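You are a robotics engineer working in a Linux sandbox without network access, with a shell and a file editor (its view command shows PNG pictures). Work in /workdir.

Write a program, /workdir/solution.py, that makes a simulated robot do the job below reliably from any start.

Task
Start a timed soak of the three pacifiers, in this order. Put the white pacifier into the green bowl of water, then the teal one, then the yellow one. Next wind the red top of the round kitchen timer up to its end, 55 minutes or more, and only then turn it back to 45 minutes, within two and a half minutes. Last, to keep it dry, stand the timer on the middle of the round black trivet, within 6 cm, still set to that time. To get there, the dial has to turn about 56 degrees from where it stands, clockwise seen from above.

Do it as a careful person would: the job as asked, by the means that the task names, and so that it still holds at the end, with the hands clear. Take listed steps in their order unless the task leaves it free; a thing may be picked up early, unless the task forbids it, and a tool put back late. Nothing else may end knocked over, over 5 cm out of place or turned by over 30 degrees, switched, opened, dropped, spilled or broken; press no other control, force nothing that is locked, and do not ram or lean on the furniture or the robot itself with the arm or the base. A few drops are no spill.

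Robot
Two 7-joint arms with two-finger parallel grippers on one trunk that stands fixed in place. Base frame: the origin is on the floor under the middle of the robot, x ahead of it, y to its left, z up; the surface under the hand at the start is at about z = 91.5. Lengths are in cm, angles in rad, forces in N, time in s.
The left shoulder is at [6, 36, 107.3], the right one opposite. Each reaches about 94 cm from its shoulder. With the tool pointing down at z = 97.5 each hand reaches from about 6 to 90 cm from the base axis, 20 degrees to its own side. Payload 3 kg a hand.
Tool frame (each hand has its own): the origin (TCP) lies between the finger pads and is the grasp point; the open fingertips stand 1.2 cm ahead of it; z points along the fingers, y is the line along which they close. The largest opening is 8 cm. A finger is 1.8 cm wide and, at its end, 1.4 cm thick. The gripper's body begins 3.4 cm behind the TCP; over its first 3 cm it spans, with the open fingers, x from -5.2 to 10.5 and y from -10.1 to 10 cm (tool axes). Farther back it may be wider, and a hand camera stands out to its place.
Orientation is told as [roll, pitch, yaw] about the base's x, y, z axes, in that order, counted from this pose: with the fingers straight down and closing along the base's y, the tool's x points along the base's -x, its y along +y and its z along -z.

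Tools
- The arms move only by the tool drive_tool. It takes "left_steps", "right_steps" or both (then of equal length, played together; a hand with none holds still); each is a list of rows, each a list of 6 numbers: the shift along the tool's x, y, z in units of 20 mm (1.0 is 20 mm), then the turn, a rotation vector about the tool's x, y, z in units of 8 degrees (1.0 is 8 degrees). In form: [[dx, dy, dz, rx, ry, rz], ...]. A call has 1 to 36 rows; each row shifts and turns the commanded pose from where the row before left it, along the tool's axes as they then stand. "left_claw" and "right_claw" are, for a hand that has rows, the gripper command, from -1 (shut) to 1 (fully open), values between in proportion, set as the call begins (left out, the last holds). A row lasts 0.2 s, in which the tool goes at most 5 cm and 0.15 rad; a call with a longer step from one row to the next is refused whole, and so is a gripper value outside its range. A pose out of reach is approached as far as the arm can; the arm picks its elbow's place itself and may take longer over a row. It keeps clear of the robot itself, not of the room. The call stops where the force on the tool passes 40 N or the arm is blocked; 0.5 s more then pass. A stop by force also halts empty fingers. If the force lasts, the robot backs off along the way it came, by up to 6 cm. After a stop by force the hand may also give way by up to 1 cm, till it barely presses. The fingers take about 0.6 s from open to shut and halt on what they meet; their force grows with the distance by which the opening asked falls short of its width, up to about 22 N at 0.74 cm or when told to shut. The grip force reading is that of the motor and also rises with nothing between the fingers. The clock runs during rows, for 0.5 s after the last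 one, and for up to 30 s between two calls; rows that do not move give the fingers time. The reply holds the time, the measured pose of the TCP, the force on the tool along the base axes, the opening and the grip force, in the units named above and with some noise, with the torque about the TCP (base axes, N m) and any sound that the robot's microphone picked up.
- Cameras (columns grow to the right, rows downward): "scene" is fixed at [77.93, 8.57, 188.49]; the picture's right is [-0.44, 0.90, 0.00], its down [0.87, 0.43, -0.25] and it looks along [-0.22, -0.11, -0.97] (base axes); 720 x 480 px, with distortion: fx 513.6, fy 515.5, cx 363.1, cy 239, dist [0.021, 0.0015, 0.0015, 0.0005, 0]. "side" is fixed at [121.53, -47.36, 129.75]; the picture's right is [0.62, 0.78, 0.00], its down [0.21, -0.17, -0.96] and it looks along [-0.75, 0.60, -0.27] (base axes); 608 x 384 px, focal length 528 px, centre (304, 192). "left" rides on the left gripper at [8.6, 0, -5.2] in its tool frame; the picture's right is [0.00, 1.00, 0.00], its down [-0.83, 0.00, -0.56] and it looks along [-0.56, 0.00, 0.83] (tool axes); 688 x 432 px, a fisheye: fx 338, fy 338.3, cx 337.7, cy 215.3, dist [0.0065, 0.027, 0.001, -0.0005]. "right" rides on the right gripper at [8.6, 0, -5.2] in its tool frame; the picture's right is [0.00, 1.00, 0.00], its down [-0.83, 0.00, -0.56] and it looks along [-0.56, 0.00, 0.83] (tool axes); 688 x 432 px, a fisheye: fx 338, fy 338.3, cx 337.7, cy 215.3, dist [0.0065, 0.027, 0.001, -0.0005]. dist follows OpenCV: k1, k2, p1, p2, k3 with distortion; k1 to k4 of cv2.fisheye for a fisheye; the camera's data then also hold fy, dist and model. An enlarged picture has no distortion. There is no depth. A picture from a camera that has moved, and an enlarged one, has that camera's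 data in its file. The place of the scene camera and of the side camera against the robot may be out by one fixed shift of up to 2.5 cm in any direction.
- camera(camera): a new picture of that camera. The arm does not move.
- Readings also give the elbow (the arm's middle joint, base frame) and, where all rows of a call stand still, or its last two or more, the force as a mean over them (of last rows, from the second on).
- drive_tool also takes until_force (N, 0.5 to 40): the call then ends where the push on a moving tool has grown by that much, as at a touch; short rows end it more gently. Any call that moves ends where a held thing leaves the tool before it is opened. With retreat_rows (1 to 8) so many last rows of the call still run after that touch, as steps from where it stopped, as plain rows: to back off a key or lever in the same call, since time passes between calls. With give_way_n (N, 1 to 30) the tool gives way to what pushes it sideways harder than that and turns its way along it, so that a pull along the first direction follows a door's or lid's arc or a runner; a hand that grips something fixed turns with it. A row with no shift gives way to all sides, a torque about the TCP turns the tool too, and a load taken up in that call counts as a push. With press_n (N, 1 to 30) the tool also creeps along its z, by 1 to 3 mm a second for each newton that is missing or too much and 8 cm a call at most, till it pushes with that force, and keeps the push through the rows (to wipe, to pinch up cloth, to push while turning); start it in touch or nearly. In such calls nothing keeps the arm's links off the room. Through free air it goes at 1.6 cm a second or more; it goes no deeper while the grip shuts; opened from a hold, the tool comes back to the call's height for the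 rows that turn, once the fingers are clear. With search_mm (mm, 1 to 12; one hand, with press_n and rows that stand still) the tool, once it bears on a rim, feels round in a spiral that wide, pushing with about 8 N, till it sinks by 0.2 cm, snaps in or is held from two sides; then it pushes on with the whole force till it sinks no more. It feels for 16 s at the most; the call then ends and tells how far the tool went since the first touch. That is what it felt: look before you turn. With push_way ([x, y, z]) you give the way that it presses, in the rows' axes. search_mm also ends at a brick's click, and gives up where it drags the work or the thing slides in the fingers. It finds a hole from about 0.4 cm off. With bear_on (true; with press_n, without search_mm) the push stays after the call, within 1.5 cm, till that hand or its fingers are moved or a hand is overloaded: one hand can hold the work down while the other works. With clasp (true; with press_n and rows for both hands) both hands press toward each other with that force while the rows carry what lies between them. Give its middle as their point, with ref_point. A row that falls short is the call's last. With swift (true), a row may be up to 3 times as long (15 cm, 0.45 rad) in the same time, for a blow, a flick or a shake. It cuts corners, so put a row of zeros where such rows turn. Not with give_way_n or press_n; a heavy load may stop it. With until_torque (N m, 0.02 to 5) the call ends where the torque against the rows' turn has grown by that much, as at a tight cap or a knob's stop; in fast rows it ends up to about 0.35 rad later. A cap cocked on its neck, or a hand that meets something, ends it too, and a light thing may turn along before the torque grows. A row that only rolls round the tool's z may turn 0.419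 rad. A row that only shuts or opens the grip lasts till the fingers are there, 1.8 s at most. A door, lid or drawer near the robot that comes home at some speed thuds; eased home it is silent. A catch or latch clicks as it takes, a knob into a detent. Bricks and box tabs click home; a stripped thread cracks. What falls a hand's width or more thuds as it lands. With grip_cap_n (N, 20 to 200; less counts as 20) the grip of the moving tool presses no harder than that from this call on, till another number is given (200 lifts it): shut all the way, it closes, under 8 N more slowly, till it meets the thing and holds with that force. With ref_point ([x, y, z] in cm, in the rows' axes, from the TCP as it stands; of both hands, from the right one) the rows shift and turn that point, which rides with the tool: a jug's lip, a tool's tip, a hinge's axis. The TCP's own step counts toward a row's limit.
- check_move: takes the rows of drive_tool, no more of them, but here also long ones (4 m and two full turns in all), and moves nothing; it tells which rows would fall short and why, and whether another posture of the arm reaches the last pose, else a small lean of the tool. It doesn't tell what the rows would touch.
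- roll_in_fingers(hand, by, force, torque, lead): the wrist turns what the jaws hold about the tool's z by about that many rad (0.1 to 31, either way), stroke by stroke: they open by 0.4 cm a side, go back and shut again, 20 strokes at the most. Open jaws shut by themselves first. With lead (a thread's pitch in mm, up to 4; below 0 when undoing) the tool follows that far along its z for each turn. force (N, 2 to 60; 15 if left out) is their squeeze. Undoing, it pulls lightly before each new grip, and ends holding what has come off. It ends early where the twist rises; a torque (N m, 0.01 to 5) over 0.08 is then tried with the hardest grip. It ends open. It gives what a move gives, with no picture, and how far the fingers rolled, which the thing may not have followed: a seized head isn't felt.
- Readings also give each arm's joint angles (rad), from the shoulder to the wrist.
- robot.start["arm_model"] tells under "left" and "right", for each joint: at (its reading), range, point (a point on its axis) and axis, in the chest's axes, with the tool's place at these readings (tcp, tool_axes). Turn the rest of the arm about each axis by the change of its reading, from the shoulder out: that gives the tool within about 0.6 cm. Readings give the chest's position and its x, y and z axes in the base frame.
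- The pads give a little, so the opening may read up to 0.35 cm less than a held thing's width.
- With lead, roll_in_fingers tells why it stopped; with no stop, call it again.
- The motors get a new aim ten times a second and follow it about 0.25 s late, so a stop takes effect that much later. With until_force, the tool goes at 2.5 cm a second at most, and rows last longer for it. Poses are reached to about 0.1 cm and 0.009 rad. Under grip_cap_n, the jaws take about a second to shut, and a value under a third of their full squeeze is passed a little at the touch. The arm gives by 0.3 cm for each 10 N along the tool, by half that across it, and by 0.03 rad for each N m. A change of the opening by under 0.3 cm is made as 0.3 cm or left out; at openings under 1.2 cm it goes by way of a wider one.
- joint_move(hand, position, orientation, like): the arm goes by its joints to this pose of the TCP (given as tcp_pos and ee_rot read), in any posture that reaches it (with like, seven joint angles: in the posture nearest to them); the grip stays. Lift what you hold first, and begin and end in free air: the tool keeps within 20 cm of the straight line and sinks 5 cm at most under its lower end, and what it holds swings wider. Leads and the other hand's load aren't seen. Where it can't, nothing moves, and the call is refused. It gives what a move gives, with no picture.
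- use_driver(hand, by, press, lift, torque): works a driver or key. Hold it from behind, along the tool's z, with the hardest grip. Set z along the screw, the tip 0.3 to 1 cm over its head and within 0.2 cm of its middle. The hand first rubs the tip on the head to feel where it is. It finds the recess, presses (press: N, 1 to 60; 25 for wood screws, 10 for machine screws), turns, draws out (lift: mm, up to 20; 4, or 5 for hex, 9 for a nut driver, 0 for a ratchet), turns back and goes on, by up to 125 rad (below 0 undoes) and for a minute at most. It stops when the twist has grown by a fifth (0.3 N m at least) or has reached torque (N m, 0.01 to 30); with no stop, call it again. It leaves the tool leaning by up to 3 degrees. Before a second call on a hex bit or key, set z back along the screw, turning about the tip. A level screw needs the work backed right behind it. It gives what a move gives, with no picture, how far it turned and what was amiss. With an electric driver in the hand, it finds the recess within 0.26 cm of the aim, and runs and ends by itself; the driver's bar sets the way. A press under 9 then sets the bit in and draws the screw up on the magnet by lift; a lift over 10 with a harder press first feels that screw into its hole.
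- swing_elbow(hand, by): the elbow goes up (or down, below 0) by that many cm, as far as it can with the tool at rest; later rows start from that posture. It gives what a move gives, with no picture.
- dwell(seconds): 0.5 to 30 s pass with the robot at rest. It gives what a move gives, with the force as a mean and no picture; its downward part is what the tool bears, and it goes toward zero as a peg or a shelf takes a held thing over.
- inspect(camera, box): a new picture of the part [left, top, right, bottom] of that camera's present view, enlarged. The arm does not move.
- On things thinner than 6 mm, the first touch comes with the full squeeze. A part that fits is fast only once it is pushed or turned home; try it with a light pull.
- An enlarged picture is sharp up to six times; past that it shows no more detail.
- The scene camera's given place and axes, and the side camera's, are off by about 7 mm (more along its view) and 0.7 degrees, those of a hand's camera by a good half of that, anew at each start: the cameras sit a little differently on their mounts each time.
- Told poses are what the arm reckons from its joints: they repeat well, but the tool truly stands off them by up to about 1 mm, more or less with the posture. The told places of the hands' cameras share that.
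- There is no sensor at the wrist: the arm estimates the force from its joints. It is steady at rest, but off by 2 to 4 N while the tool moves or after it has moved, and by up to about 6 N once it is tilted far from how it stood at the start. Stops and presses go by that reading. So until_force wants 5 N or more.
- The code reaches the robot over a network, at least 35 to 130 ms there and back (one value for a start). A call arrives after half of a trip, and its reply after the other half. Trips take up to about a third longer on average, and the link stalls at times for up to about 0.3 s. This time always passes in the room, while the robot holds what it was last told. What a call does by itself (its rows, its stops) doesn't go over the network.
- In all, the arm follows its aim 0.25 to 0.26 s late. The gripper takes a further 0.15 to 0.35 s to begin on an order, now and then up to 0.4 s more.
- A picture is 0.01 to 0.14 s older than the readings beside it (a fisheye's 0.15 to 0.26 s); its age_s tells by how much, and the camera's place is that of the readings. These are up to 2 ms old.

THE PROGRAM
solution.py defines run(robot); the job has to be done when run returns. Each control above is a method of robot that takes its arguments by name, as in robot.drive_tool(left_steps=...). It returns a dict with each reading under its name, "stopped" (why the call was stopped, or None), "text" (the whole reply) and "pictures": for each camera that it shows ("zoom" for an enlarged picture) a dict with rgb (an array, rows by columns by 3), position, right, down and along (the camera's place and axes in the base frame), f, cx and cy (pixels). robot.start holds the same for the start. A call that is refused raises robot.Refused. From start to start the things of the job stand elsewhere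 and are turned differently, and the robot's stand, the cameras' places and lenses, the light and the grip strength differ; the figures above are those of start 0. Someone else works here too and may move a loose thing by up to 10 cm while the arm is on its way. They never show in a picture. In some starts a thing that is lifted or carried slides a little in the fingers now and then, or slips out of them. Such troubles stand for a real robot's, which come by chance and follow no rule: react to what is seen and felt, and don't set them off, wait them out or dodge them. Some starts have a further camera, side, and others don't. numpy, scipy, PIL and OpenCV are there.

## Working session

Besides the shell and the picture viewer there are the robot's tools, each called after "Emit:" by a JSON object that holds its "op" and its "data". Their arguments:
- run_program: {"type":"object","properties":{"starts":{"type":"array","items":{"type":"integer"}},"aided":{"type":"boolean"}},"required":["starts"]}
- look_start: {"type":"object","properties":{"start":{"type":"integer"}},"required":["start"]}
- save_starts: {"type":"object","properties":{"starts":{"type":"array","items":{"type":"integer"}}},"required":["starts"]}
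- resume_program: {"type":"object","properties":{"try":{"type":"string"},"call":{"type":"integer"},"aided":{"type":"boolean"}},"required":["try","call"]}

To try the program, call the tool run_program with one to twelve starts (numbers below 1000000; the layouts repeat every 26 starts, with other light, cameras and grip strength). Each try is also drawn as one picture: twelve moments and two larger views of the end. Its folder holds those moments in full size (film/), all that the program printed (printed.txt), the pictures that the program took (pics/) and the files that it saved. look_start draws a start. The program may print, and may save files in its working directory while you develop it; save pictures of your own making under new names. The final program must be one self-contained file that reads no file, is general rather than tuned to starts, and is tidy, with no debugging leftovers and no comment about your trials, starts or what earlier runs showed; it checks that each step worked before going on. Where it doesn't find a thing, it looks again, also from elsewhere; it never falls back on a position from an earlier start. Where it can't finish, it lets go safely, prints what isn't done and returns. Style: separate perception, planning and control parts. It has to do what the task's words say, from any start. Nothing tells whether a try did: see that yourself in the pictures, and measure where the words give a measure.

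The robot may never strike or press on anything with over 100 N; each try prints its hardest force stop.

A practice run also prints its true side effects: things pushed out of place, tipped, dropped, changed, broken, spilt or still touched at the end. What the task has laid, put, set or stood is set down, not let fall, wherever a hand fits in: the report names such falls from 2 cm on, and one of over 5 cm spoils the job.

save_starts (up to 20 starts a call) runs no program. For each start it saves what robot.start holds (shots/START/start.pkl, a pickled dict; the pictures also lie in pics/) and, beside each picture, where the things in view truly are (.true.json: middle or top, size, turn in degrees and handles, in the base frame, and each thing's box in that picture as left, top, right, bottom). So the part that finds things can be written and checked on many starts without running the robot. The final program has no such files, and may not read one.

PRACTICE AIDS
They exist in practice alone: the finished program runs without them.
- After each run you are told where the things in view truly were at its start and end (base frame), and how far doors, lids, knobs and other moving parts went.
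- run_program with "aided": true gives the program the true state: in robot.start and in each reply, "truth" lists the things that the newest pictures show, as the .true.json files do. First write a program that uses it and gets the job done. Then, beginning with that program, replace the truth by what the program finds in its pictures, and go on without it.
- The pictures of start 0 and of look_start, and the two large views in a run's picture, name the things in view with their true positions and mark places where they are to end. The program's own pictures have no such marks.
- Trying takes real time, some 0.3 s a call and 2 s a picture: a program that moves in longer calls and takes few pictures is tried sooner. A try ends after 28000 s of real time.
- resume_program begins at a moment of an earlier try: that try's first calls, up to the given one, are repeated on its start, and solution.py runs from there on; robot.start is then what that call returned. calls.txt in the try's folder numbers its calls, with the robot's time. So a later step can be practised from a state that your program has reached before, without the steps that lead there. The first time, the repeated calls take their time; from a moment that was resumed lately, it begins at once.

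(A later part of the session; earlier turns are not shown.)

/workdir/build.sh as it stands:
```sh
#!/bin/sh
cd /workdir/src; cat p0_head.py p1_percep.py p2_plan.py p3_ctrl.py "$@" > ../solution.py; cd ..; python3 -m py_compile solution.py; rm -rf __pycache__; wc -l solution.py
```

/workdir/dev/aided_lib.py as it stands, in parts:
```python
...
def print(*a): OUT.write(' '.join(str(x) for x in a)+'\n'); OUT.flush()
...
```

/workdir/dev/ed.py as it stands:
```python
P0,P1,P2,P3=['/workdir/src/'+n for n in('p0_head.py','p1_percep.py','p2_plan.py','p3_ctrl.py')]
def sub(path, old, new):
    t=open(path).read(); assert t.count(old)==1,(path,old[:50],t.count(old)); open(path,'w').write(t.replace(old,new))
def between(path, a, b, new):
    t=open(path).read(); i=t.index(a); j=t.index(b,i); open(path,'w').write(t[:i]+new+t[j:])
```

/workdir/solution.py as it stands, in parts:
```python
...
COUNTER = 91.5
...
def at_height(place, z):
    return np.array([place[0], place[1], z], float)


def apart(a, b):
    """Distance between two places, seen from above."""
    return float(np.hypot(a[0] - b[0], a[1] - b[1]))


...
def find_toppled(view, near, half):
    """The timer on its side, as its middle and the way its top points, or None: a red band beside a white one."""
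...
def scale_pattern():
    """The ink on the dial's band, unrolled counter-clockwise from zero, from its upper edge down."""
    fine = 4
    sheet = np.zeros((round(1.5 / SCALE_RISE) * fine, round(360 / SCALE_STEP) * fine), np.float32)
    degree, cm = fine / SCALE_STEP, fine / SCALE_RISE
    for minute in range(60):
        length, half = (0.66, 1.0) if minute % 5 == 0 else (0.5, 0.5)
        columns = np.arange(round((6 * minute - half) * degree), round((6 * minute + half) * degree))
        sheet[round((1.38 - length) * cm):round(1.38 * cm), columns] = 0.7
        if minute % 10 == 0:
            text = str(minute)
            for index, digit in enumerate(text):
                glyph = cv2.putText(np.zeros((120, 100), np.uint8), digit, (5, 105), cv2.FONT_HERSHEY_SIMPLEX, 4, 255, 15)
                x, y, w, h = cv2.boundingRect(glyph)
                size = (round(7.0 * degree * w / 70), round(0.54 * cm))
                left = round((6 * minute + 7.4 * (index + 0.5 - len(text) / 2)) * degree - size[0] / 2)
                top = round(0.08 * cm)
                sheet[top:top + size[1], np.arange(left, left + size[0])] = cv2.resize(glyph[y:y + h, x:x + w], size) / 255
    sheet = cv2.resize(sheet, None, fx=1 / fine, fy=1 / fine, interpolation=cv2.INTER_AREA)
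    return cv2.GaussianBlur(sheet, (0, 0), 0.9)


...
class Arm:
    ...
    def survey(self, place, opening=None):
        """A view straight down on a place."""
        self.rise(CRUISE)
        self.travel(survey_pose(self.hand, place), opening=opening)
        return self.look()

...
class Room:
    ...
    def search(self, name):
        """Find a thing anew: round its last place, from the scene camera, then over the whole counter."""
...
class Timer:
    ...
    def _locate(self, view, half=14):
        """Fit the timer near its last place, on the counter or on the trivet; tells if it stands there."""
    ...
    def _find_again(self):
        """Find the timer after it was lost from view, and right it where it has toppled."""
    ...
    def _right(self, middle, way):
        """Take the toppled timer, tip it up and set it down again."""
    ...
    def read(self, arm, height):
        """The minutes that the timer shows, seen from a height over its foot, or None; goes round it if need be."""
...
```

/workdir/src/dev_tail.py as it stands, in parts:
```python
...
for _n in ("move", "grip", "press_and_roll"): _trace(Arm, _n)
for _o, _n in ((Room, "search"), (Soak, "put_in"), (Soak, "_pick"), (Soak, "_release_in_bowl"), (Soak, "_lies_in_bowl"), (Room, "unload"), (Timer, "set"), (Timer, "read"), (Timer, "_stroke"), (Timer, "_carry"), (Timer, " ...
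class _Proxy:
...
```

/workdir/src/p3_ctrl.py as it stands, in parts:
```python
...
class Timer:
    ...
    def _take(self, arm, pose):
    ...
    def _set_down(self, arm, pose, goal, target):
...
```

Emit:
{"op": "run_program", "data": {"starts": [6,9,12,13], "aided": true}}

```text
start 6: the program ran to its end; ended at 96 s after 79 calls; force stops 0; side effects: none; picture: runs/021_start6/film.png
truly, at the start (base frame, cm): pacifier middle [60.0, -13.4, 93.5], turned 0.0 degrees; cereal bowl middle [72.4, -16.7, 94.3], turned 85.0 degrees; pacifier middle [76.0, 1.6, 93.5], turned 0.0 degrees; pacifier middle [58.0, -23.4, 93.5], turned 0.0 degrees; dial middle [63.0, 2.0, 96.3], turned to 289.3 degrees (shut 0.0, open 355.0); kitchen timer middle [63.0, 2.0, 93.2], turned 0.0 degrees; trivet top [63.0, 21.0, 93.3], turned 0.0 degrees; bottle teat middle [65.5, 37.0, 105.1], turned 0.0 degrees; trivet middle [63.0, 21.0, 92.4], turned 0.0 degrees; baby bottle middle [65.5, 37.0, 97.6], turned 0.0 degrees; walnut middle [79.2, 18.5, 93.0], turned -180.0 degrees; muffin box lid middle [75.1, -47.0, 98.4], turned to -0.0 degrees (shut 0.0, open 150.0); muffin middle [69.0, -48.6, 95.4]; walnut middle [80.2, 15.6, 93.0], turned -6.0 degrees; cookie middle [80.1, 33.8, 94.4], turned 120.0 degrees; nut tub lid middle [84.5, 17.0, 96.4], turned 20.0 degrees
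truly, at the end (base frame, cm): pacifier middle [60.0, -13.4, 93.5], turned 0.0 degrees; cereal bowl middle [72.4, -16.7, 94.3], turned 85.0 degrees; pacifier middle [76.0, 1.6, 93.5], turned 0.0 degrees; pacifier middle [58.0, -23.4, 93.5], turned 0.0 degrees; dial middle [62.8, 23.3, 98.1], turned to 280.4 degrees (shut 0.0, open 355.0); kitchen timer middle [62.8, 23.3, 95.0], turned 26.0 degrees; trivet top [63.0, 21.0, 93.3], turned 0.0 degrees; bottle teat middle [65.5, 37.0, 105.1], turned 0.0 degrees; paper towel middle [46.2, -54.5, 91.6], its own corners [[34.0, -51.0, 91.5], [48.4, -67.0, 91.5], [58.4, -58.0, 91.7], [44.0, -42.0, 91.5]], 100% lying open; baby bottle middle [65.5, 37.0, 97.6], turned 0.0 degrees; muffin middle [64.9, -55.5, 95.4]; muffin middle [69.0, -48.6, 95.4]; trivet middle [63.0, 21.0, 92.4], turned 0.0 degrees; muffin box lid middle [75.1, -47.0, 98.4], turned to -0.0 degrees (shut 0.0, open 150.0)
truly, parts that move: dial turns from 0 (shut) to 355 (open) degrees: 289.3 at the start, 280.4 to 289.3 on the way, 280.4 at the end; muffin box lid turns from 0 (shut) to 150 (open) degrees: -0 at the start, -0 to -0 on the way, -0 at the end
done: put the white pacifier into the bowl
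done: put the teal pacifier into the bowl
done: put the yellow pacifier into the bowl
done: set the timer
stopped: test ends; not done: stand the timer on the trivet

start 9: the program ran to its end; ended at 211 s after 120 calls; force stops 0; side effects: none; picture: runs/021_start9/film.png
truly, at the start (base frame, cm): pacifier middle [65.0, -13.4, 93.5], turned 0.0 degrees; cereal bowl middle [86.4, -14.4, 94.3], turned 26.0 degrees; pacifier middle [81.0, 1.6, 93.5], turned 0.0 degrees; pacifier middle [63.0, -23.4, 93.5], turned 0.0 degrees; dial middle [68.0, 2.0, 96.3], turned to 289.3 degrees (shut 0.0, open 355.0); kitchen timer middle [68.0, 2.0, 93.2], turned 0.0 degrees; trivet top [68.0, 21.0, 93.3], turned 0.0 degrees; bottle teat middle [70.5, 37.0, 105.1], turned 0.0 degrees; trivet middle [68.0, 21.0, 92.4], turned 0.0 degrees; baby bottle middle [70.5, 37.0, 97.6], turned 0.0 degrees; walnut middle [84.2, 18.5, 93.0], turned -180.0 degrees; walnut middle [85.2, 15.6, 93.0], turned -6.0 degrees; nut tub lid middle [89.5, 17.0, 96.4], turned 20.0 degrees; walnut middle [87.1, 19.5, 93.0], turned 81.0 degrees; cookie middle [85.1, 33.8, 94.4], turned 120.0 degrees; walnut middle [86.4, 12.5, 93.0], turned -9.0 degrees
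truly, at the end (base frame, cm): pacifier middle [65.0, -13.4, 93.5], turned 0.0 degrees; cereal bowl middle [86.4, -14.4, 94.3], turned 26.0 degrees; pacifier middle [81.0, 1.6, 93.5], turned 0.0 degrees; pacifier middle [63.0, -23.4, 93.5], turned 0.0 degrees; dial middle [68.1, 21.0, 98.1], turned to 265.0 degrees (shut 0.0, open 355.0); kitchen timer middle [68.1, 21.0, 95.0], turned -26.0 degrees; trivet top [68.0, 21.1, 93.3], turned 0.0 degrees; bottle teat middle [70.5, 37.0, 105.1], turned 0.0 degrees; paper towel middle [51.2, -54.5, 91.6], its own corners [[39.0, -51.0, 91.5], [53.4, -67.0, 91.5], [63.4, -58.0, 91.7], [49.0, -42.0, 91.5]], 100% lying open; baby bottle middle [70.5, 37.0, 97.6], turned 0.0 degrees; muffin middle [69.9, -55.5, 95.4]; trivet middle [68.0, 21.1, 92.4], turned 0.0 degrees; muffin middle [74.0, -48.6, 95.4]
truly, parts that move: dial turns from 0 (shut) to 355 (open) degrees: 289.3 at the start, 265 to 289.3 on the way, 265 at the end
done: put the white pacifier into the bowl
done: put the teal pacifier into the bowl
done: put the yellow pacifier into the bowl
done: set the timer
done: stand the timer on the trivet

start 12: the program ran to its end; ended at 202 s after 122 calls; force stops 0; side effects: none; picture: runs/021_start12/film.png
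truly, at the start (base frame, cm): pacifier middle [70.0, -18.4, 93.5], turned 0.0 degrees; cereal bowl middle [83.0, -20.6, 94.3], turned -95.0 degrees; pacifier middle [86.0, -3.4, 93.5], turned 0.0 degrees; pacifier middle [68.0, -28.4, 93.5], turned 0.0 degrees; dial middle [73.0, -3.0, 96.3], turned to 289.3 degrees (shut 0.0, open 355.0); kitchen timer middle [73.0, -3.0, 93.2], turned 0.0 degrees; trivet top [73.0, 16.0, 93.3], turned 0.0 degrees; bottle teat middle [75.5, 32.0, 105.1], turned 0.0 degrees; trivet middle [73.0, 16.0, 92.4], turned 0.0 degrees; muffin middle [79.0, -53.6, 95.4]; paper towel middle [56.2, -59.5, 91.6], its own corners [[44.0, -56.0, 91.5], [58.4, -72.0, 91.5], [68.4, -63.0, 91.7], [54.0, -47.0, 91.5]], 100% lying open; baby bottle middle [75.5, 32.0, 97.6], turned 0.0 degrees; muffin box lid middle [85.1, -52.0, 98.4], turned to -0.0 degrees (shut 0.0, open 150.0); muffin middle [74.9, -60.5, 95.4]; muffin box middle [85.0, -52.0, 93.5], turned 59.0 degrees; muffin middle [86.4, -58.0, 95.4]
truly, at the end (base frame, cm): pacifier middle [70.0, -18.4, 93.5], turned 0.0 degrees; cereal bowl middle [83.0, -20.6, 94.3], turned -95.0 degrees; pacifier middle [86.0, -3.4, 93.5], turned 0.0 degrees; pacifier middle [68.0, -28.4, 93.5], turned 0.0 degrees; dial middle [72.8, 18.0, 98.1], turned to 270.3 degrees (shut 0.0, open 355.0); kitchen timer middle [72.8, 18.0, 95.0], turned 58.0 degrees; trivet top [73.0, 16.0, 93.3], turned 0.0 degrees; bottle teat middle [75.5, 32.0, 105.1], turned 0.0 degrees; paper towel middle [56.2, -59.5, 91.6], its own corners [[44.0, -56.0, 91.5], [58.4, -72.0, 91.5], [68.4, -63.0, 91.7], [54.0, -47.0, 91.5]], 100% lying open; baby bottle middle [75.5, 32.0, 97.6], turned 0.0 degrees
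truly, parts that move: dial turns from 0 (shut) to 355 (open) degrees: 289.3 at the start, 270.3 to 289.3 on the way, 270.3 at the end; muffin box lid turns from 0 (shut) to 150 (open) degrees: -0 at the start, -0 to -0 on the way, -0 at the end
done: put the white pacifier into the bowl
done: put the teal pacifier into the bowl
done: put the yellow pacifier into the bowl
done: set the timer
done: stand the timer on the trivet

start 13: the program ran to its end; ended at 165 s after 98 calls; force stops 0; side effects: none; picture: runs/021_start13/film.png
truly, at the start (base frame, cm): pacifier middle [65.0, -13.4, 93.5], turned 0.0 degrees; cereal bowl middle [76.4, -13.1, 94.3], turned 92.0 degrees; pacifier middle [81.0, 1.6, 93.5], turned 0.0 degrees; pacifier middle [63.0, -23.4, 93.5], turned 0.0 degrees; dial middle [68.0, 2.0, 96.3], turned to 289.3 degrees (shut 0.0, open 355.0); kitchen timer middle [68.0, 2.0, 93.2], turned 0.0 degrees; trivet top [68.0, 21.0, 93.3], turned 0.0 degrees; bottle teat middle [70.5, 37.0, 105.1], turned 0.0 degrees; trivet middle [68.0, 21.0, 92.4], turned 0.0 degrees; baby bottle middle [70.5, 37.0, 97.6], turned 0.0 degrees; walnut middle [84.2, 18.5, 93.0], turned -180.0 degrees; cookie middle [85.1, 33.8, 94.4], turned 120.0 degrees; walnut middle [85.2, 15.6, 93.0], turned -6.0 degrees; cookie middle [85.1, 33.8, 93.4], turned -120.0 degrees; cookie middle [85.1, 33.8, 92.4], turned 0.0 degrees; walnut middle [87.1, 19.5, 93.0], turned 81.0 degrees
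truly, at the end (base frame, cm): pacifier middle [65.0, -13.4, 93.5], turned 0.0 degrees; cereal bowl middle [76.4, -13.1, 94.3], turned 92.0 degrees; pacifier middle [81.0, 1.6, 93.5], turned 0.0 degrees; pacifier middle [63.0, -23.4, 93.5], turned 0.0 degrees; dial middle [67.9, 20.7, 98.1], turned to 273.7 degrees (shut 0.0, open 355.0); kitchen timer middle [67.9, 20.7, 95.0], turned 1.0 degrees; trivet top [68.0, 21.0, 93.3], turned 0.0 degrees; bottle teat middle [70.5, 37.0, 105.1], turned 0.0 degrees; paper towel middle [51.2, -54.5, 91.6], its own corners [[39.0, -51.0, 91.5], [53.4, -67.0, 91.5], [63.4, -58.0, 91.7], [49.0, -42.0, 91.5]], 100% lying open; baby bottle middle [70.5, 37.0, 97.6], turned 0.0 degrees; muffin middle [69.9, -55.5, 95.4]; trivet middle [68.0, 21.0, 92.4], turned 0.0 degrees
truly, parts that move: dial turns from 0 (shut) to 355 (open) degrees: 289.3 at the start, 273.7 to 289.3 on the way, 273.7 at the end
done: put the white pacifier into the bowl
done: put the teal pacifier into the bowl
done: put the yellow pacifier into the bowl
done: set the timer
done: stand the timer on the trivet
```

```bash
cd /workdir; for d in runs/021_start*; do echo $d; grep -E "DROPPED|kit\[|toppled|righting|_right|grip . 0|SOUND|False at|Trace" $d/log.txt | cut -c1-175 | head -32; done
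```

```text
runs/021_start12
19.8 grip l 0 -> 6.12
26.2 grip l 0 -> 0.00
   DROPPED at 8.5
   pic5 call21 left  kit[73.2, -0.2, 94.6]t90
   pic6 call25 left  kit[73.2, -0.2, 94.6]t90
39.3 find_toppled [72.80 12.33 91.50] 20 -> ([73.50 -1.50 94.60], -1.39)
   pic7 call27 left  kit[73.2, -0.2, 94.6]t90
41.3 find_toppled [73.50 -1.50 94.60] 20 -> ([73.39 -1.64 94.60], -1.53)
41.3 >> _right [73.39 -1.64 94.60] -1.53
41.3 plan_righting [73.39 -1.64 94.60] -1.53 -> (<r [73.44 -2.94 95.00] y1.61 l-0.30>, <r [73.39 -1.64 96.90] y2.04 l0.90>)
56.9 grip r 0 -> 6.16
63.3 move r <r [73.39 -1.64 95.90] y2.04 l0.90> 0.40 touch=5 -> False at <r [73.44 -1.66 96.96] y2.04 l0.89> w6.16
70.7 find_toppled [73.39 -1.64 94.60] 20 -> None
89.0 grip l 0 -> 6.12
94.6 grip l 0 -> 0.00
   DROPPED at 8.1
   pic11 call56 left  kit[73.9, 1.6, 94.6]t90
   pic12 call60 left  kit[73.9, 1.6, 94.6]t90
107.8 find_toppled [72.60 12.81 91.50] 20 -> ([74.41 0.36 94.60], -1.31)
   pic13 call62 left  kit[73.9, 1.6, 94.6]t90
109.8 find_toppled [74.41 0.36 94.60] 20 -> ([74.18 0.27 94.60], -1.39)
109.8 >> _right [74.18 0.27 94.60] -1.39
109.8 plan_righting [74.18 0.27 94.60] -1.39 -> (<r [74.41 -1.01 95.00] y1.75 l-0.45>, <r [74.18 0.27 96.90] y2.06 l0.75>)
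125.3 grip r 0 -> 6.12
131.9 move r <r [74.18 0.27 95.90] y2.06 l0.75> 0.40 touch=5 -> False at <r [74.27 0.19 96.91] y2.05 l0.75> w6.12
139.3 find_toppled [74.18 0.27 94.60] 20 -> None
157.2 grip l 0 -> 6.16
162.6 grip l 0 -> 0.00
   DROPPED at 8.8
   pic17 call91 left  kit[73.0, 5.0, 94.2]t25
   pic18 call94 left  kit[73.0, 5.0, 94.2]t25
   pic19 call97 left  kit[73.0, 5.0, 94.2]t25
runs/021_start13
19.9 grip l 0 -> 6.10
22.8 move l <l [67.82 7.76 99.72] y1.33 l0.00> 2.00 -> False at <l [67.82 7.75 99.71] y1.32 l0.00> w0.78 [0.113, 0.492, 0.379, 1.611, -0.197, 1.073, 1.869]
26.3 grip l 0 -> 0.00
   DROPPED at 9.4
39.5 find_toppled [67.80 15.75 91.50] 20 -> ([69.09 0.81 94.60], 2.09)
41.8 find_toppled [69.09 0.81 94.60] 20 -> None
58.3 grip l 0 -> 6.10
64.2 grip l 0 -> 0.00
   DROPPED at 9.5
   pic10 call42 left  kit[65.6, 5.2, 94.6]t90
   pic11 call46 left  kit[65.6, 5.2, 94.6]t90
77.5 find_toppled [67.81 15.58 91.50] 20 -> ([65.16 3.70 94.60], -1.71)
   pic12 call48 left  kit[65.6, 5.2, 94.6]t90
79.3 find_toppled [65.16 3.70 94.60] 20 -> ([65.15 3.76 94.60], -1.83)
79.3 >> _right [65.15 3.76 94.60] -1.83
79.3 plan_righting [65.15 3.76 94.60] -1.83 -> (<l [64.82 2.50 95.00] y1.31 l-0.45>, <l [65.15 3.76 96.90] y0.55 l0.75>)
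95.8 grip l 0 -> 6.10
103.0 move l <l [65.15 3.76 95.90] y0.55 l0.75> 0.40 touch=5 -> False at <l [65.13 3.76 96.81] y0.54 l0.75> w6.1
115.3 find_toppled [65.15 3.76 94.60] 20 -> None
132.0 grip l 0 -> 6.10
138.1 grip l 0 -> 0.00
   DROPPED at 9.7
149.3 grip l 0 -> 6.10
154.8 move l <l [67.88 20.95 97.70] y1.58 l0.00> 0.40 touch=5 -> False at <l [67.85 20.73 98.34] y1.58 l-0.00> w6.1
runs/021_start6
20.3 grip l 0 -> 6.11
26.2 grip l 0 -> 0.00
   DROPPED at 9.6
37.4 grip l 0 -> 6.09
43.0 grip l 0 -> 0.00
   DROPPED at 9.8
63.0 grip l 0 -> 6.09
68.9 grip l 0 -> 0.00
   DROPPED at 8.9
   pic14 call58 left  kit[61.6, 9.9, 94.2]t23
   pic15 call61 left  kit[61.6, 9.9, 94.2]t23
   pic16 call64 left  kit[61.6, 9.9, 94.2]t23
80.3 grip l 0 -> 6.13
   pic17 call68 left  kit[63.1, 21.4, 97.5]t23
85.9 move l <l [63.00 21.16 97.70] y1.56 l0.00> 0.40 touch=5 -> False at <l [63.06 20.90 98.30] y1.56 l-0.00> w6.13
   pic18 call70 left  kit[63.0, 22.2, 96.0]t23
runs/021_start9
21.5 grip l 0 -> 6.12
27.8 grip l 0 -> 0.00
   DROPPED at 8.2
   pic5 call21 left  kit[66.1, 5.5, 94.6]t90
   pic6 call25 left  kit[66.1, 5.5, 94.6]t90
40.8 find_toppled [67.95 16.91 91.50] 20 -> ([65.91 4.24 94.60], -1.57)
   pic7 call27 left  kit[66.1, 5.5, 94.6]t90
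42.6 find_toppled [65.91 4.24 94.60] 20 -> ([65.87 4.30 94.60], -1.71)
42.6 >> _right [65.87 4.30 94.60] -1.71
42.6 plan_righting [65.87 4.30 94.60] -1.71 -> (<r [65.68 3.01 95.00] y1.43 l-0.45>, <r [65.87 4.30 96.90] y1.90 l0.75>)
58.5 grip r 0 -> 6.12
65.0 move r <r [65.87 4.30 95.90] y1.90 l0.75> 0.40 touch=5 -> False at <r [65.93 4.26 96.71] y1.90 l0.75> w6.12
72.9 find_toppled [65.87 4.30 94.60] 20 -> None
92.6 grip l 0 -> 6.12
98.3 grip l 0 -> 0.00
   DROPPED at 9.0
   pic11 call57 left  kit[66.4, 9.6, 94.1]t21
   pic12 call60 left  kit[66.4, 9.6, 94.1]t21
   pic13 call63 left  kit[66.4, 9.6, 94.1]t21
109.2 grip l 0 -> 6.16
114.9 grip l 0 -> 0.00
   DROPPED at 9.6
   pic14 call71 left  kit[65.7, 3.0, 94.6]t90
   pic15 call75 left  kit[65.7, 3.0, 94.6]t90
128.1 find_toppled [67.26 15.66 91.50] 20 -> ([65.51 1.69 94.60], -1.57)
   pic16 call77 left  kit[65.7, 3.0, 94.6]t90
130.1 find_toppled [65.51 1.69 94.60] 20 -> ([65.60 1.65 94.60], -1.71)
130.1 >> _right [65.60 1.65 94.60] -1.71
130.1 plan_righting [65.60 1.65 94.60] -1.71 -> (<r [65.41 0.37 95.00] y1.43 l-0.45>, <r [65.60 1.65 96.90] y1.87 l0.75>)
146.2 grip r 0 -> 6.12
152.7 move r <r [65.60 1.65 95.90] y1.87 l0.75> 0.40 touch=5 -> False at <r [65.59 1.59 96.84] y1.88 l0.75> w6.12
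160.6 find_toppled [65.60 1.65 94.60] 20 -> None
```

```bash
cd /workdir/dev; cat > e43.py <<'EOF'
from ed import *
between(P3,'    def _find_again(self):','    def _right(self','''    def _find_again(self):
        """Find the timer after it was lost from view, and right it where it has toppled."""
        room = self.room
        for _ in range(6):
            last, view = self.foot, room.arm.survey(self.foot)
            if self._locate(view):
                return
            toppled = find_toppled(view, last, 20)
            if toppled is None:
                break
            middle, way = toppled
            room.places["timer"] = at_height(middle, COUNTER)
            if apart(middle, last) < 2.5:
                self._right(middle, way)
        room.search("timer")

''')
EOF
python3 e43.py; cd ..; ./build.sh; cat > dev/lint.py <<'EOF'
import ast,re,collections
src=open('/workdir/solution.py').read(); tree=ast.parse(src)
names=collections.Counter(n.id for n in ast.walk(tree) if isinstance(n,ast.Name) and isinstance(n.ctx,ast.Load))
attrs=collections.Counter(n.attr for n in ast.walk(tree) if isinstance(n,ast.Attribute) and isinstance(n.ctx,ast.Load))
for n in ast.walk(tree):
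    if isinstance(n,(ast.FunctionDef,ast.ClassDef)) and not names[n.name] and not attrs[n.name] and not n.name.startswith('__'): print('unused def',n.name)
    if isinstance(n,ast.Name) and isinstance(n.ctx,ast.Store) and not names[n.id] and not attrs[n.id] and n.id!='_': print('unused name',n.id,n.lineno)
    if isinstance(n,ast.Attribute) and isinstance(n.ctx,ast.Store) and not attrs[n.attr]: print('unused attr',n.attr)
    if isinstance(n,ast.FunctionDef):
        loads={m.id for m in ast.walk(n) if isinstance(m,ast.Name) and isinstance(m.ctx,ast.Load)}
        for a in n.args.args:
            if a.arg not in loads and a.arg not in('self','_'): print('unused arg',n.name,a.arg)
        for m in ast.walk(n):
            if isinstance(m,ast.Name) and isinstance(m.ctx,ast.Store) and m.id not in loads and m.id!='_': print('unused local',n.name,m.id)
for i,l in enumerate(src.split('\n'),1):
    if len(l)>120: print('long',i,len(l))
print(re.findall(r'(?i)\b(open\(|pickle|truth|debug|trial|todo|start \d+)',src))
EOF
python3 dev/lint.py; sed -n '/^class Timer/,$p' solution.py
```

```text
1323 solution.py
unused def run
long 401 122
long 406 123
[]
class Timer:
    """Reads, winds and carries the timer."""

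    LEAST_WIDTH = 5.6  # of its top, when held

    def __init__(self, room):
        self.room = room
        self.mark = None  # the way in which the base's red mark faces
        self.expected = (40.0, 52.0)  # about 56 degrees short of its end, and running down
        self.wound_at = None

    @property
    def foot(self):
        return self.room.places["timer"]

    def _locate(self, view, half=14):
        """Fit the timer near its last place, on the counter or on the trivet; tells if it stands there."""
        room, fits = self.room, []
        trivet = room.places["trivet"]
        for floor in (COUNTER, COUNTER + TRIVET_HEIGHT):
            for place, _ in find_cap(view, self.foot, half, floor)[:1]:
                foot, share = fit_cap(view, place)
                if (apart(foot, trivet) < TRIVET_RADIUS) == (floor > COUNTER) and share > 0.45:
                    fits.append((share, foot))
        if fits:
            room.places["timer"] = max(fits, key=lambda fit: fit[0])[1]
        return bool(fits)

    def _find_again(self):
        """Find the timer after it was lost from view, and right it where it has toppled."""
        room = self.room
        for _ in range(6):
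            last, view = self.foot, room.arm.survey(self.foot)
            if self._locate(view):
                return
            toppled = find_toppled(view, last, 20)
            if toppled is None:
                break
            middle, way = toppled
            room.places["timer"] = at_height(middle, COUNTER)
            if apart(middle, last) < 2.5:
                self._right(middle, way)
        room.search("timer")

    def _right(self, middle, way):
        """Take the toppled timer, tip it up and set it down again."""
        room = self.room
        plan = plan_righting(middle, way, room.others("timer"))
        if plan is None:
            raise Unfinished("the timer has toppled out of reach")
        take, put = plan
        arm = room.use(take.hand)
        arm.travel(take.at_z(CRUISE).within_reach(), opening=8.0)
        arm.move(take, 1.0, touch=8)
        if arm.is_at(take, 0.6) and self._hold(arm, COUNTER + 8):
            arm.move(put.at_z(COUNTER + 8), 2.0)
            arm.move(put.shifted(-1.0 * UP), 0.4, touch=5)
        arm.grip(8.0)
        room.load = self.mark = None

    def _hold(self, arm, height):
        """Shut the fingers on the top and lift to a height; tells if the timer came along."""
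        if not self.LEAST_WIDTH < arm.grip(0) < 6.6:
            return False
        self.room.load = arm.pose
        arm.rise(height, 1.5)
        return self.room.holds(self.LEAST_WIDTH)

    def _facing(self):
        """The side from which to look first: the mark's, or else the one away from the trivet."""
        if self.mark is not None:
            return self.mark
        return float(np.arctan2(*(self.foot - self.room.places["trivet"])[1::-1]))

    def read(self, arm, height):
        """The minutes that the timer shows, seen from a height over its foot, or None; goes round it if need be."""
        room, turn = self.room, 0.0
        for _ in range(10):
            foot, facing = self.foot, self._facing() + turn
            arm.travel(reading_pose(arm.hand, foot, facing, height), over=foot[2] + height)
            view = arm.look()
            if height > 12:
                room.refresh(view, "trivet")
            if not self._locate(view):
                room.doubts.append(("timer", foot))
                self._find_again()
                height = 16
                continue
            if apart(self.foot, foot) > 4:
                continue
            dial = read_dial(arm.zoom(view, self.foot + 4 * UP, 3.6), self.foot, self.expected)
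            if dial.minutes is not None:
                self.mark, self.expected = dial.mark, (dial.minutes - 3, dial.minutes + 2)
                return dial.minutes
            if dial.mark is not None and abs(wrap(dial.mark - facing)) > 0.3:
                self.mark, turn = dial.mark, 0.0
            else:
                turn += 1.2 if dial.mark is None else 0.4
        return None

    def _stroke(self, arm, minutes):
        """Turn the top by some minutes with the fingertips, bearing down so that the base holds still."""
        turn = float(np.clip(np.radians(6 * minutes), -1.5, 1.5))
        foot = self.foot
        pose = Pose(arm.hand, foot + 8 * UP, stroke_yaw(arm.hand, foot, turn, arm.pose.yaw), 0.0)
        if not arm.travel(pose, opening=5.2, over=pose.place[2]):
            return
        arm.move(pose.at_z(foot[2] + 6.5), 0.4, touch=6)
        touching = abs(arm.pose.place[2] - foot[2] - 7.1) < 0.45
        if touching and self._locate(arm.look(), 4) and apart(self.foot, arm.pose.place) < 0.35:
            arm.press_and_roll(turn, 28)
            low, high = self.expected
            self.expected = (low + min(minutes, 0), high + max(minutes, 0))
        arm.move(arm.pose.at_z(foot[2] + 8.4), 1.0)

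    def _fetch(self):
        """Bring the timer to a free place on the counter where a hand can wind it and look at it from all sides."""
        room = self.room
        spot = free_spot(room.vacated, room.others("timer"),
                         lambda at: winding_hand(at, at) and apart(at, self.foot) > 3)
        if spot is None:
            raise Unfinished("the timer could not be brought within reach")
        self._carry(lambda view: spot)

    def _hand(self):
        return winding_hand(self.foot, self.room.places["trivet"])

    def _first_reading(self):
        return self.read(self.room.use(self._hand() or nearest_hand(self.foot)), 16)

    def set(self):
        """Wind the top up to its end, then turn it back to 45 minutes."""
        room = self.room
        room.know("timer", "trivet")
        minutes = self._first_reading()
        room.vacated.append(self.foot)
        for _ in range(14):
            if minutes is not None:
                if minutes > 56.7 and self.wound_at is None:
                    self.wound_at = room.arm.time
                if self.wound_at is not None and room.arm.time - self.wound_at > 140:
                    self.wound_at = None
                if self.wound_at is not None and 44.8 < minutes < 46.1:
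                    return
            if minutes is None or self._hand() is None or self.foot[2] > COUNTER + 1:
                self._fetch()
                minutes = self._first_reading()
            else:
                arm = room.use(self._hand())
                self._stroke(arm, (58.1 if self.wound_at is None else 45.4) - minutes)
                minutes = self.read(arm, 8)
        raise Unfinished("the timer could not be set")

    def _carry(self, target):
        """Take the timer by its top and set it down; target gives the place from a view, or None.

        Tells whether it was set down there, and leaves the timer's place up to date.
        """
        room = self.room
        things = room.others("timer", "trivet")
        foot, goal = self.foot, target(None)
        plan = plan_timer_carry(foot, goal, things, self._facing())
        if plan is None:
            raise Unfinished("the timer is out of reach")
        take, put = plan
        arm = room.use(take.hand)
        done = self._take(arm, take) and self._set_down(arm, put, goal, target)
        arm.grip(8.0)
        arm.rise(COUNTER + 16)
        if not self._locate(arm.look()):
            self._find_again()
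        return done

    def _take(self, arm, pose):
        planned = self.foot
        arm.travel(pose.shifted(3.5 * UP).within_reach(), opening=8.0)
        if not self._locate(arm.look()) or np.linalg.norm(self.foot - planned) > 2.5:
            return False
        pose = pose.shifted(self.foot - planned)
        arm.move(pose.shifted(3.0 * UP))
        arm.move(pose, 1.0, touch=8)
        return (arm.is_at(pose, 0.5) and self._locate(arm.look(), 4) and apart(self.foot, pose.place) < 0.5
                and self._hold(arm, COUNTER + TRIVET_HEIGHT + DIAL_GRIP_HEIGHT + 1.5))

    def _set_down(self, arm, pose, goal, target):
        room = self.room
        taken, height, force = arm.pose, arm.pose.place[2], 5
        for _ in range(6):
            arm.travel(pose.at_z(height), 2.0, over=height)
            room.places["timer"] = at_height(arm.pose.place, COUNTER)
            if not room.holds(self.LEAST_WIDTH):
                return False
            seen = target(arm.look())
            if seen is None:
                room.search("trivet")
                seen = room.places["trivet"]
            pose, moved, goal = pose.shifted(seen - goal), apart(seen, goal), seen
            if moved > 1.0:
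                continue
            arm.move(pose.shifted(-0.6 * UP), 0.4, touch=force)
            if not room.holds(self.LEAST_WIDTH):
                return False
            seen = target(arm.look())
            if seen is None or apart(seen, goal) < 2.0:
                if (seen is not None and arm.pose.place[2] < pose.place[2] + 0.7) or force > 8:
                    room.load = None
                    room.places["timer"] = at_height(arm.pose.place, goal[2])
                    if self.mark is not None:
                        self.mark += arm.pose.yaw - taken.yaw
                    return True
                force += 2
            arm.rise(height)
        raise Unfinished("the timer could not be set down")

    def stand_on_trivet(self):
        """Carry the timer to the trivet's middle and see that it stands there, still set."""
        room = self.room

        def trivet(view):
            return room.places["trivet"] if view is None or room.refresh(view, "trivet", 13) else None

        for _ in range(6):
            if not self._carry(trivet):
                continue
            minutes = self._first_reading()
            if minutes is not None and abs(minutes - 45) > 1.7:
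                self.set()
            elif apart(self.foot, room.places["trivet"]) < 3:
                if minutes is None:
                    raise Unfinished("the timer could not be read on the trivet")
                return
        raise Unfinished("the timer could not be stood on the trivet")


def run(robot):
    room = Room(robot)
    soak, timer = Soak(room), Timer(room)
    steps = [(f"put the {colour} pacifier into the bowl", lambda colour=colour: soak.put_in(colour))
             for colour in COLOURS]
    steps += [("set the timer", timer.set), ("stand the timer on the trivet", timer.stand_on_trivet)]
    try:
        view = room.overview()
        for name in OUTLINES:
            room.spot(view, name)
        while steps:
            steps[0][1]()
            print("done:", steps.pop(0)[0])
    except (Unfinished, robot.Refused) as trouble:
        print(f"stopped: {trouble}; not done:", ", ".join(name for name, _ in steps))
    try:
        room.leave()
    except robot.Refused as trouble:
        print(f"the hands could not be drawn clear: {trouble}")
```

```bash
cd /workdir; sed -i 's/self\._right(/self._set_upright(/; s/def _right(/def _set_upright(/; s/_first_reading/_read_from_afar/g; s/self\._hand()/self._winding_hand()/g; s/def _hand(self)/def _winding_hand(self)/; s/plan_righting/plan_upright/g; s/and right it where it has toppled/and set it upright where it has toppled/' src/p3_ctrl.py src/p2_plan.py; sed -i 's/"_right"/"_set_upright"/; s/plan_righting/plan_upright/' src/dev_tail.py; cd dev; cat > e44.py <<'EOF'
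from ed import *
sub(P1,'''                glyph = cv2.putText(np.zeros((120, 100), np.uint8), digit, (5, 105), cv2.FONT_HERSHEY_SIMPLEX, 4, 255, 15)
''','''                blank = np.zeros((120, 100), np.uint8)
                glyph = cv2.putText(blank, digit, (5, 105), cv2.FONT_HERSHEY_SIMPLEX, 4, 255, 15)
''')
sub(P1,'''                sheet[top:top + size[1], np.arange(left, left + size[0])] = cv2.resize(glyph[y:y + h, x:x + w], size) / 255
''','''                ink = cv2.resize(glyph[y:y + h, x:x + w], size) / 255
                sheet[top:top + size[1], np.arange(left, left + size[0])] = ink
''')
sub(P3,'''    def _read_from_afar(self):
''','''    def _read_from_afar(self):
        """A reading from high enough to see the trivet too."""
''')
sub(P3,'''    def _take(self, arm, pose):
''','''    def _take(self, arm, pose):
        """Come down round the top, see that it is between the fingers and lift it; tells if it is held."""
''')
sub(P3,'''    def _set_down(self, arm, pose, goal, target):
''','''    def _set_down(self, arm, pose, goal, target):
        """Carry the held timer over its goal and lower it till it bears; tells if it was held until then."""
''')
EOF
python3 e44.py; cd ..; ./build.sh; python3 dev/lint.py; cp solution.py dev/final_v1.py
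```

```text
1328 solution.py
unused def run
[]
```

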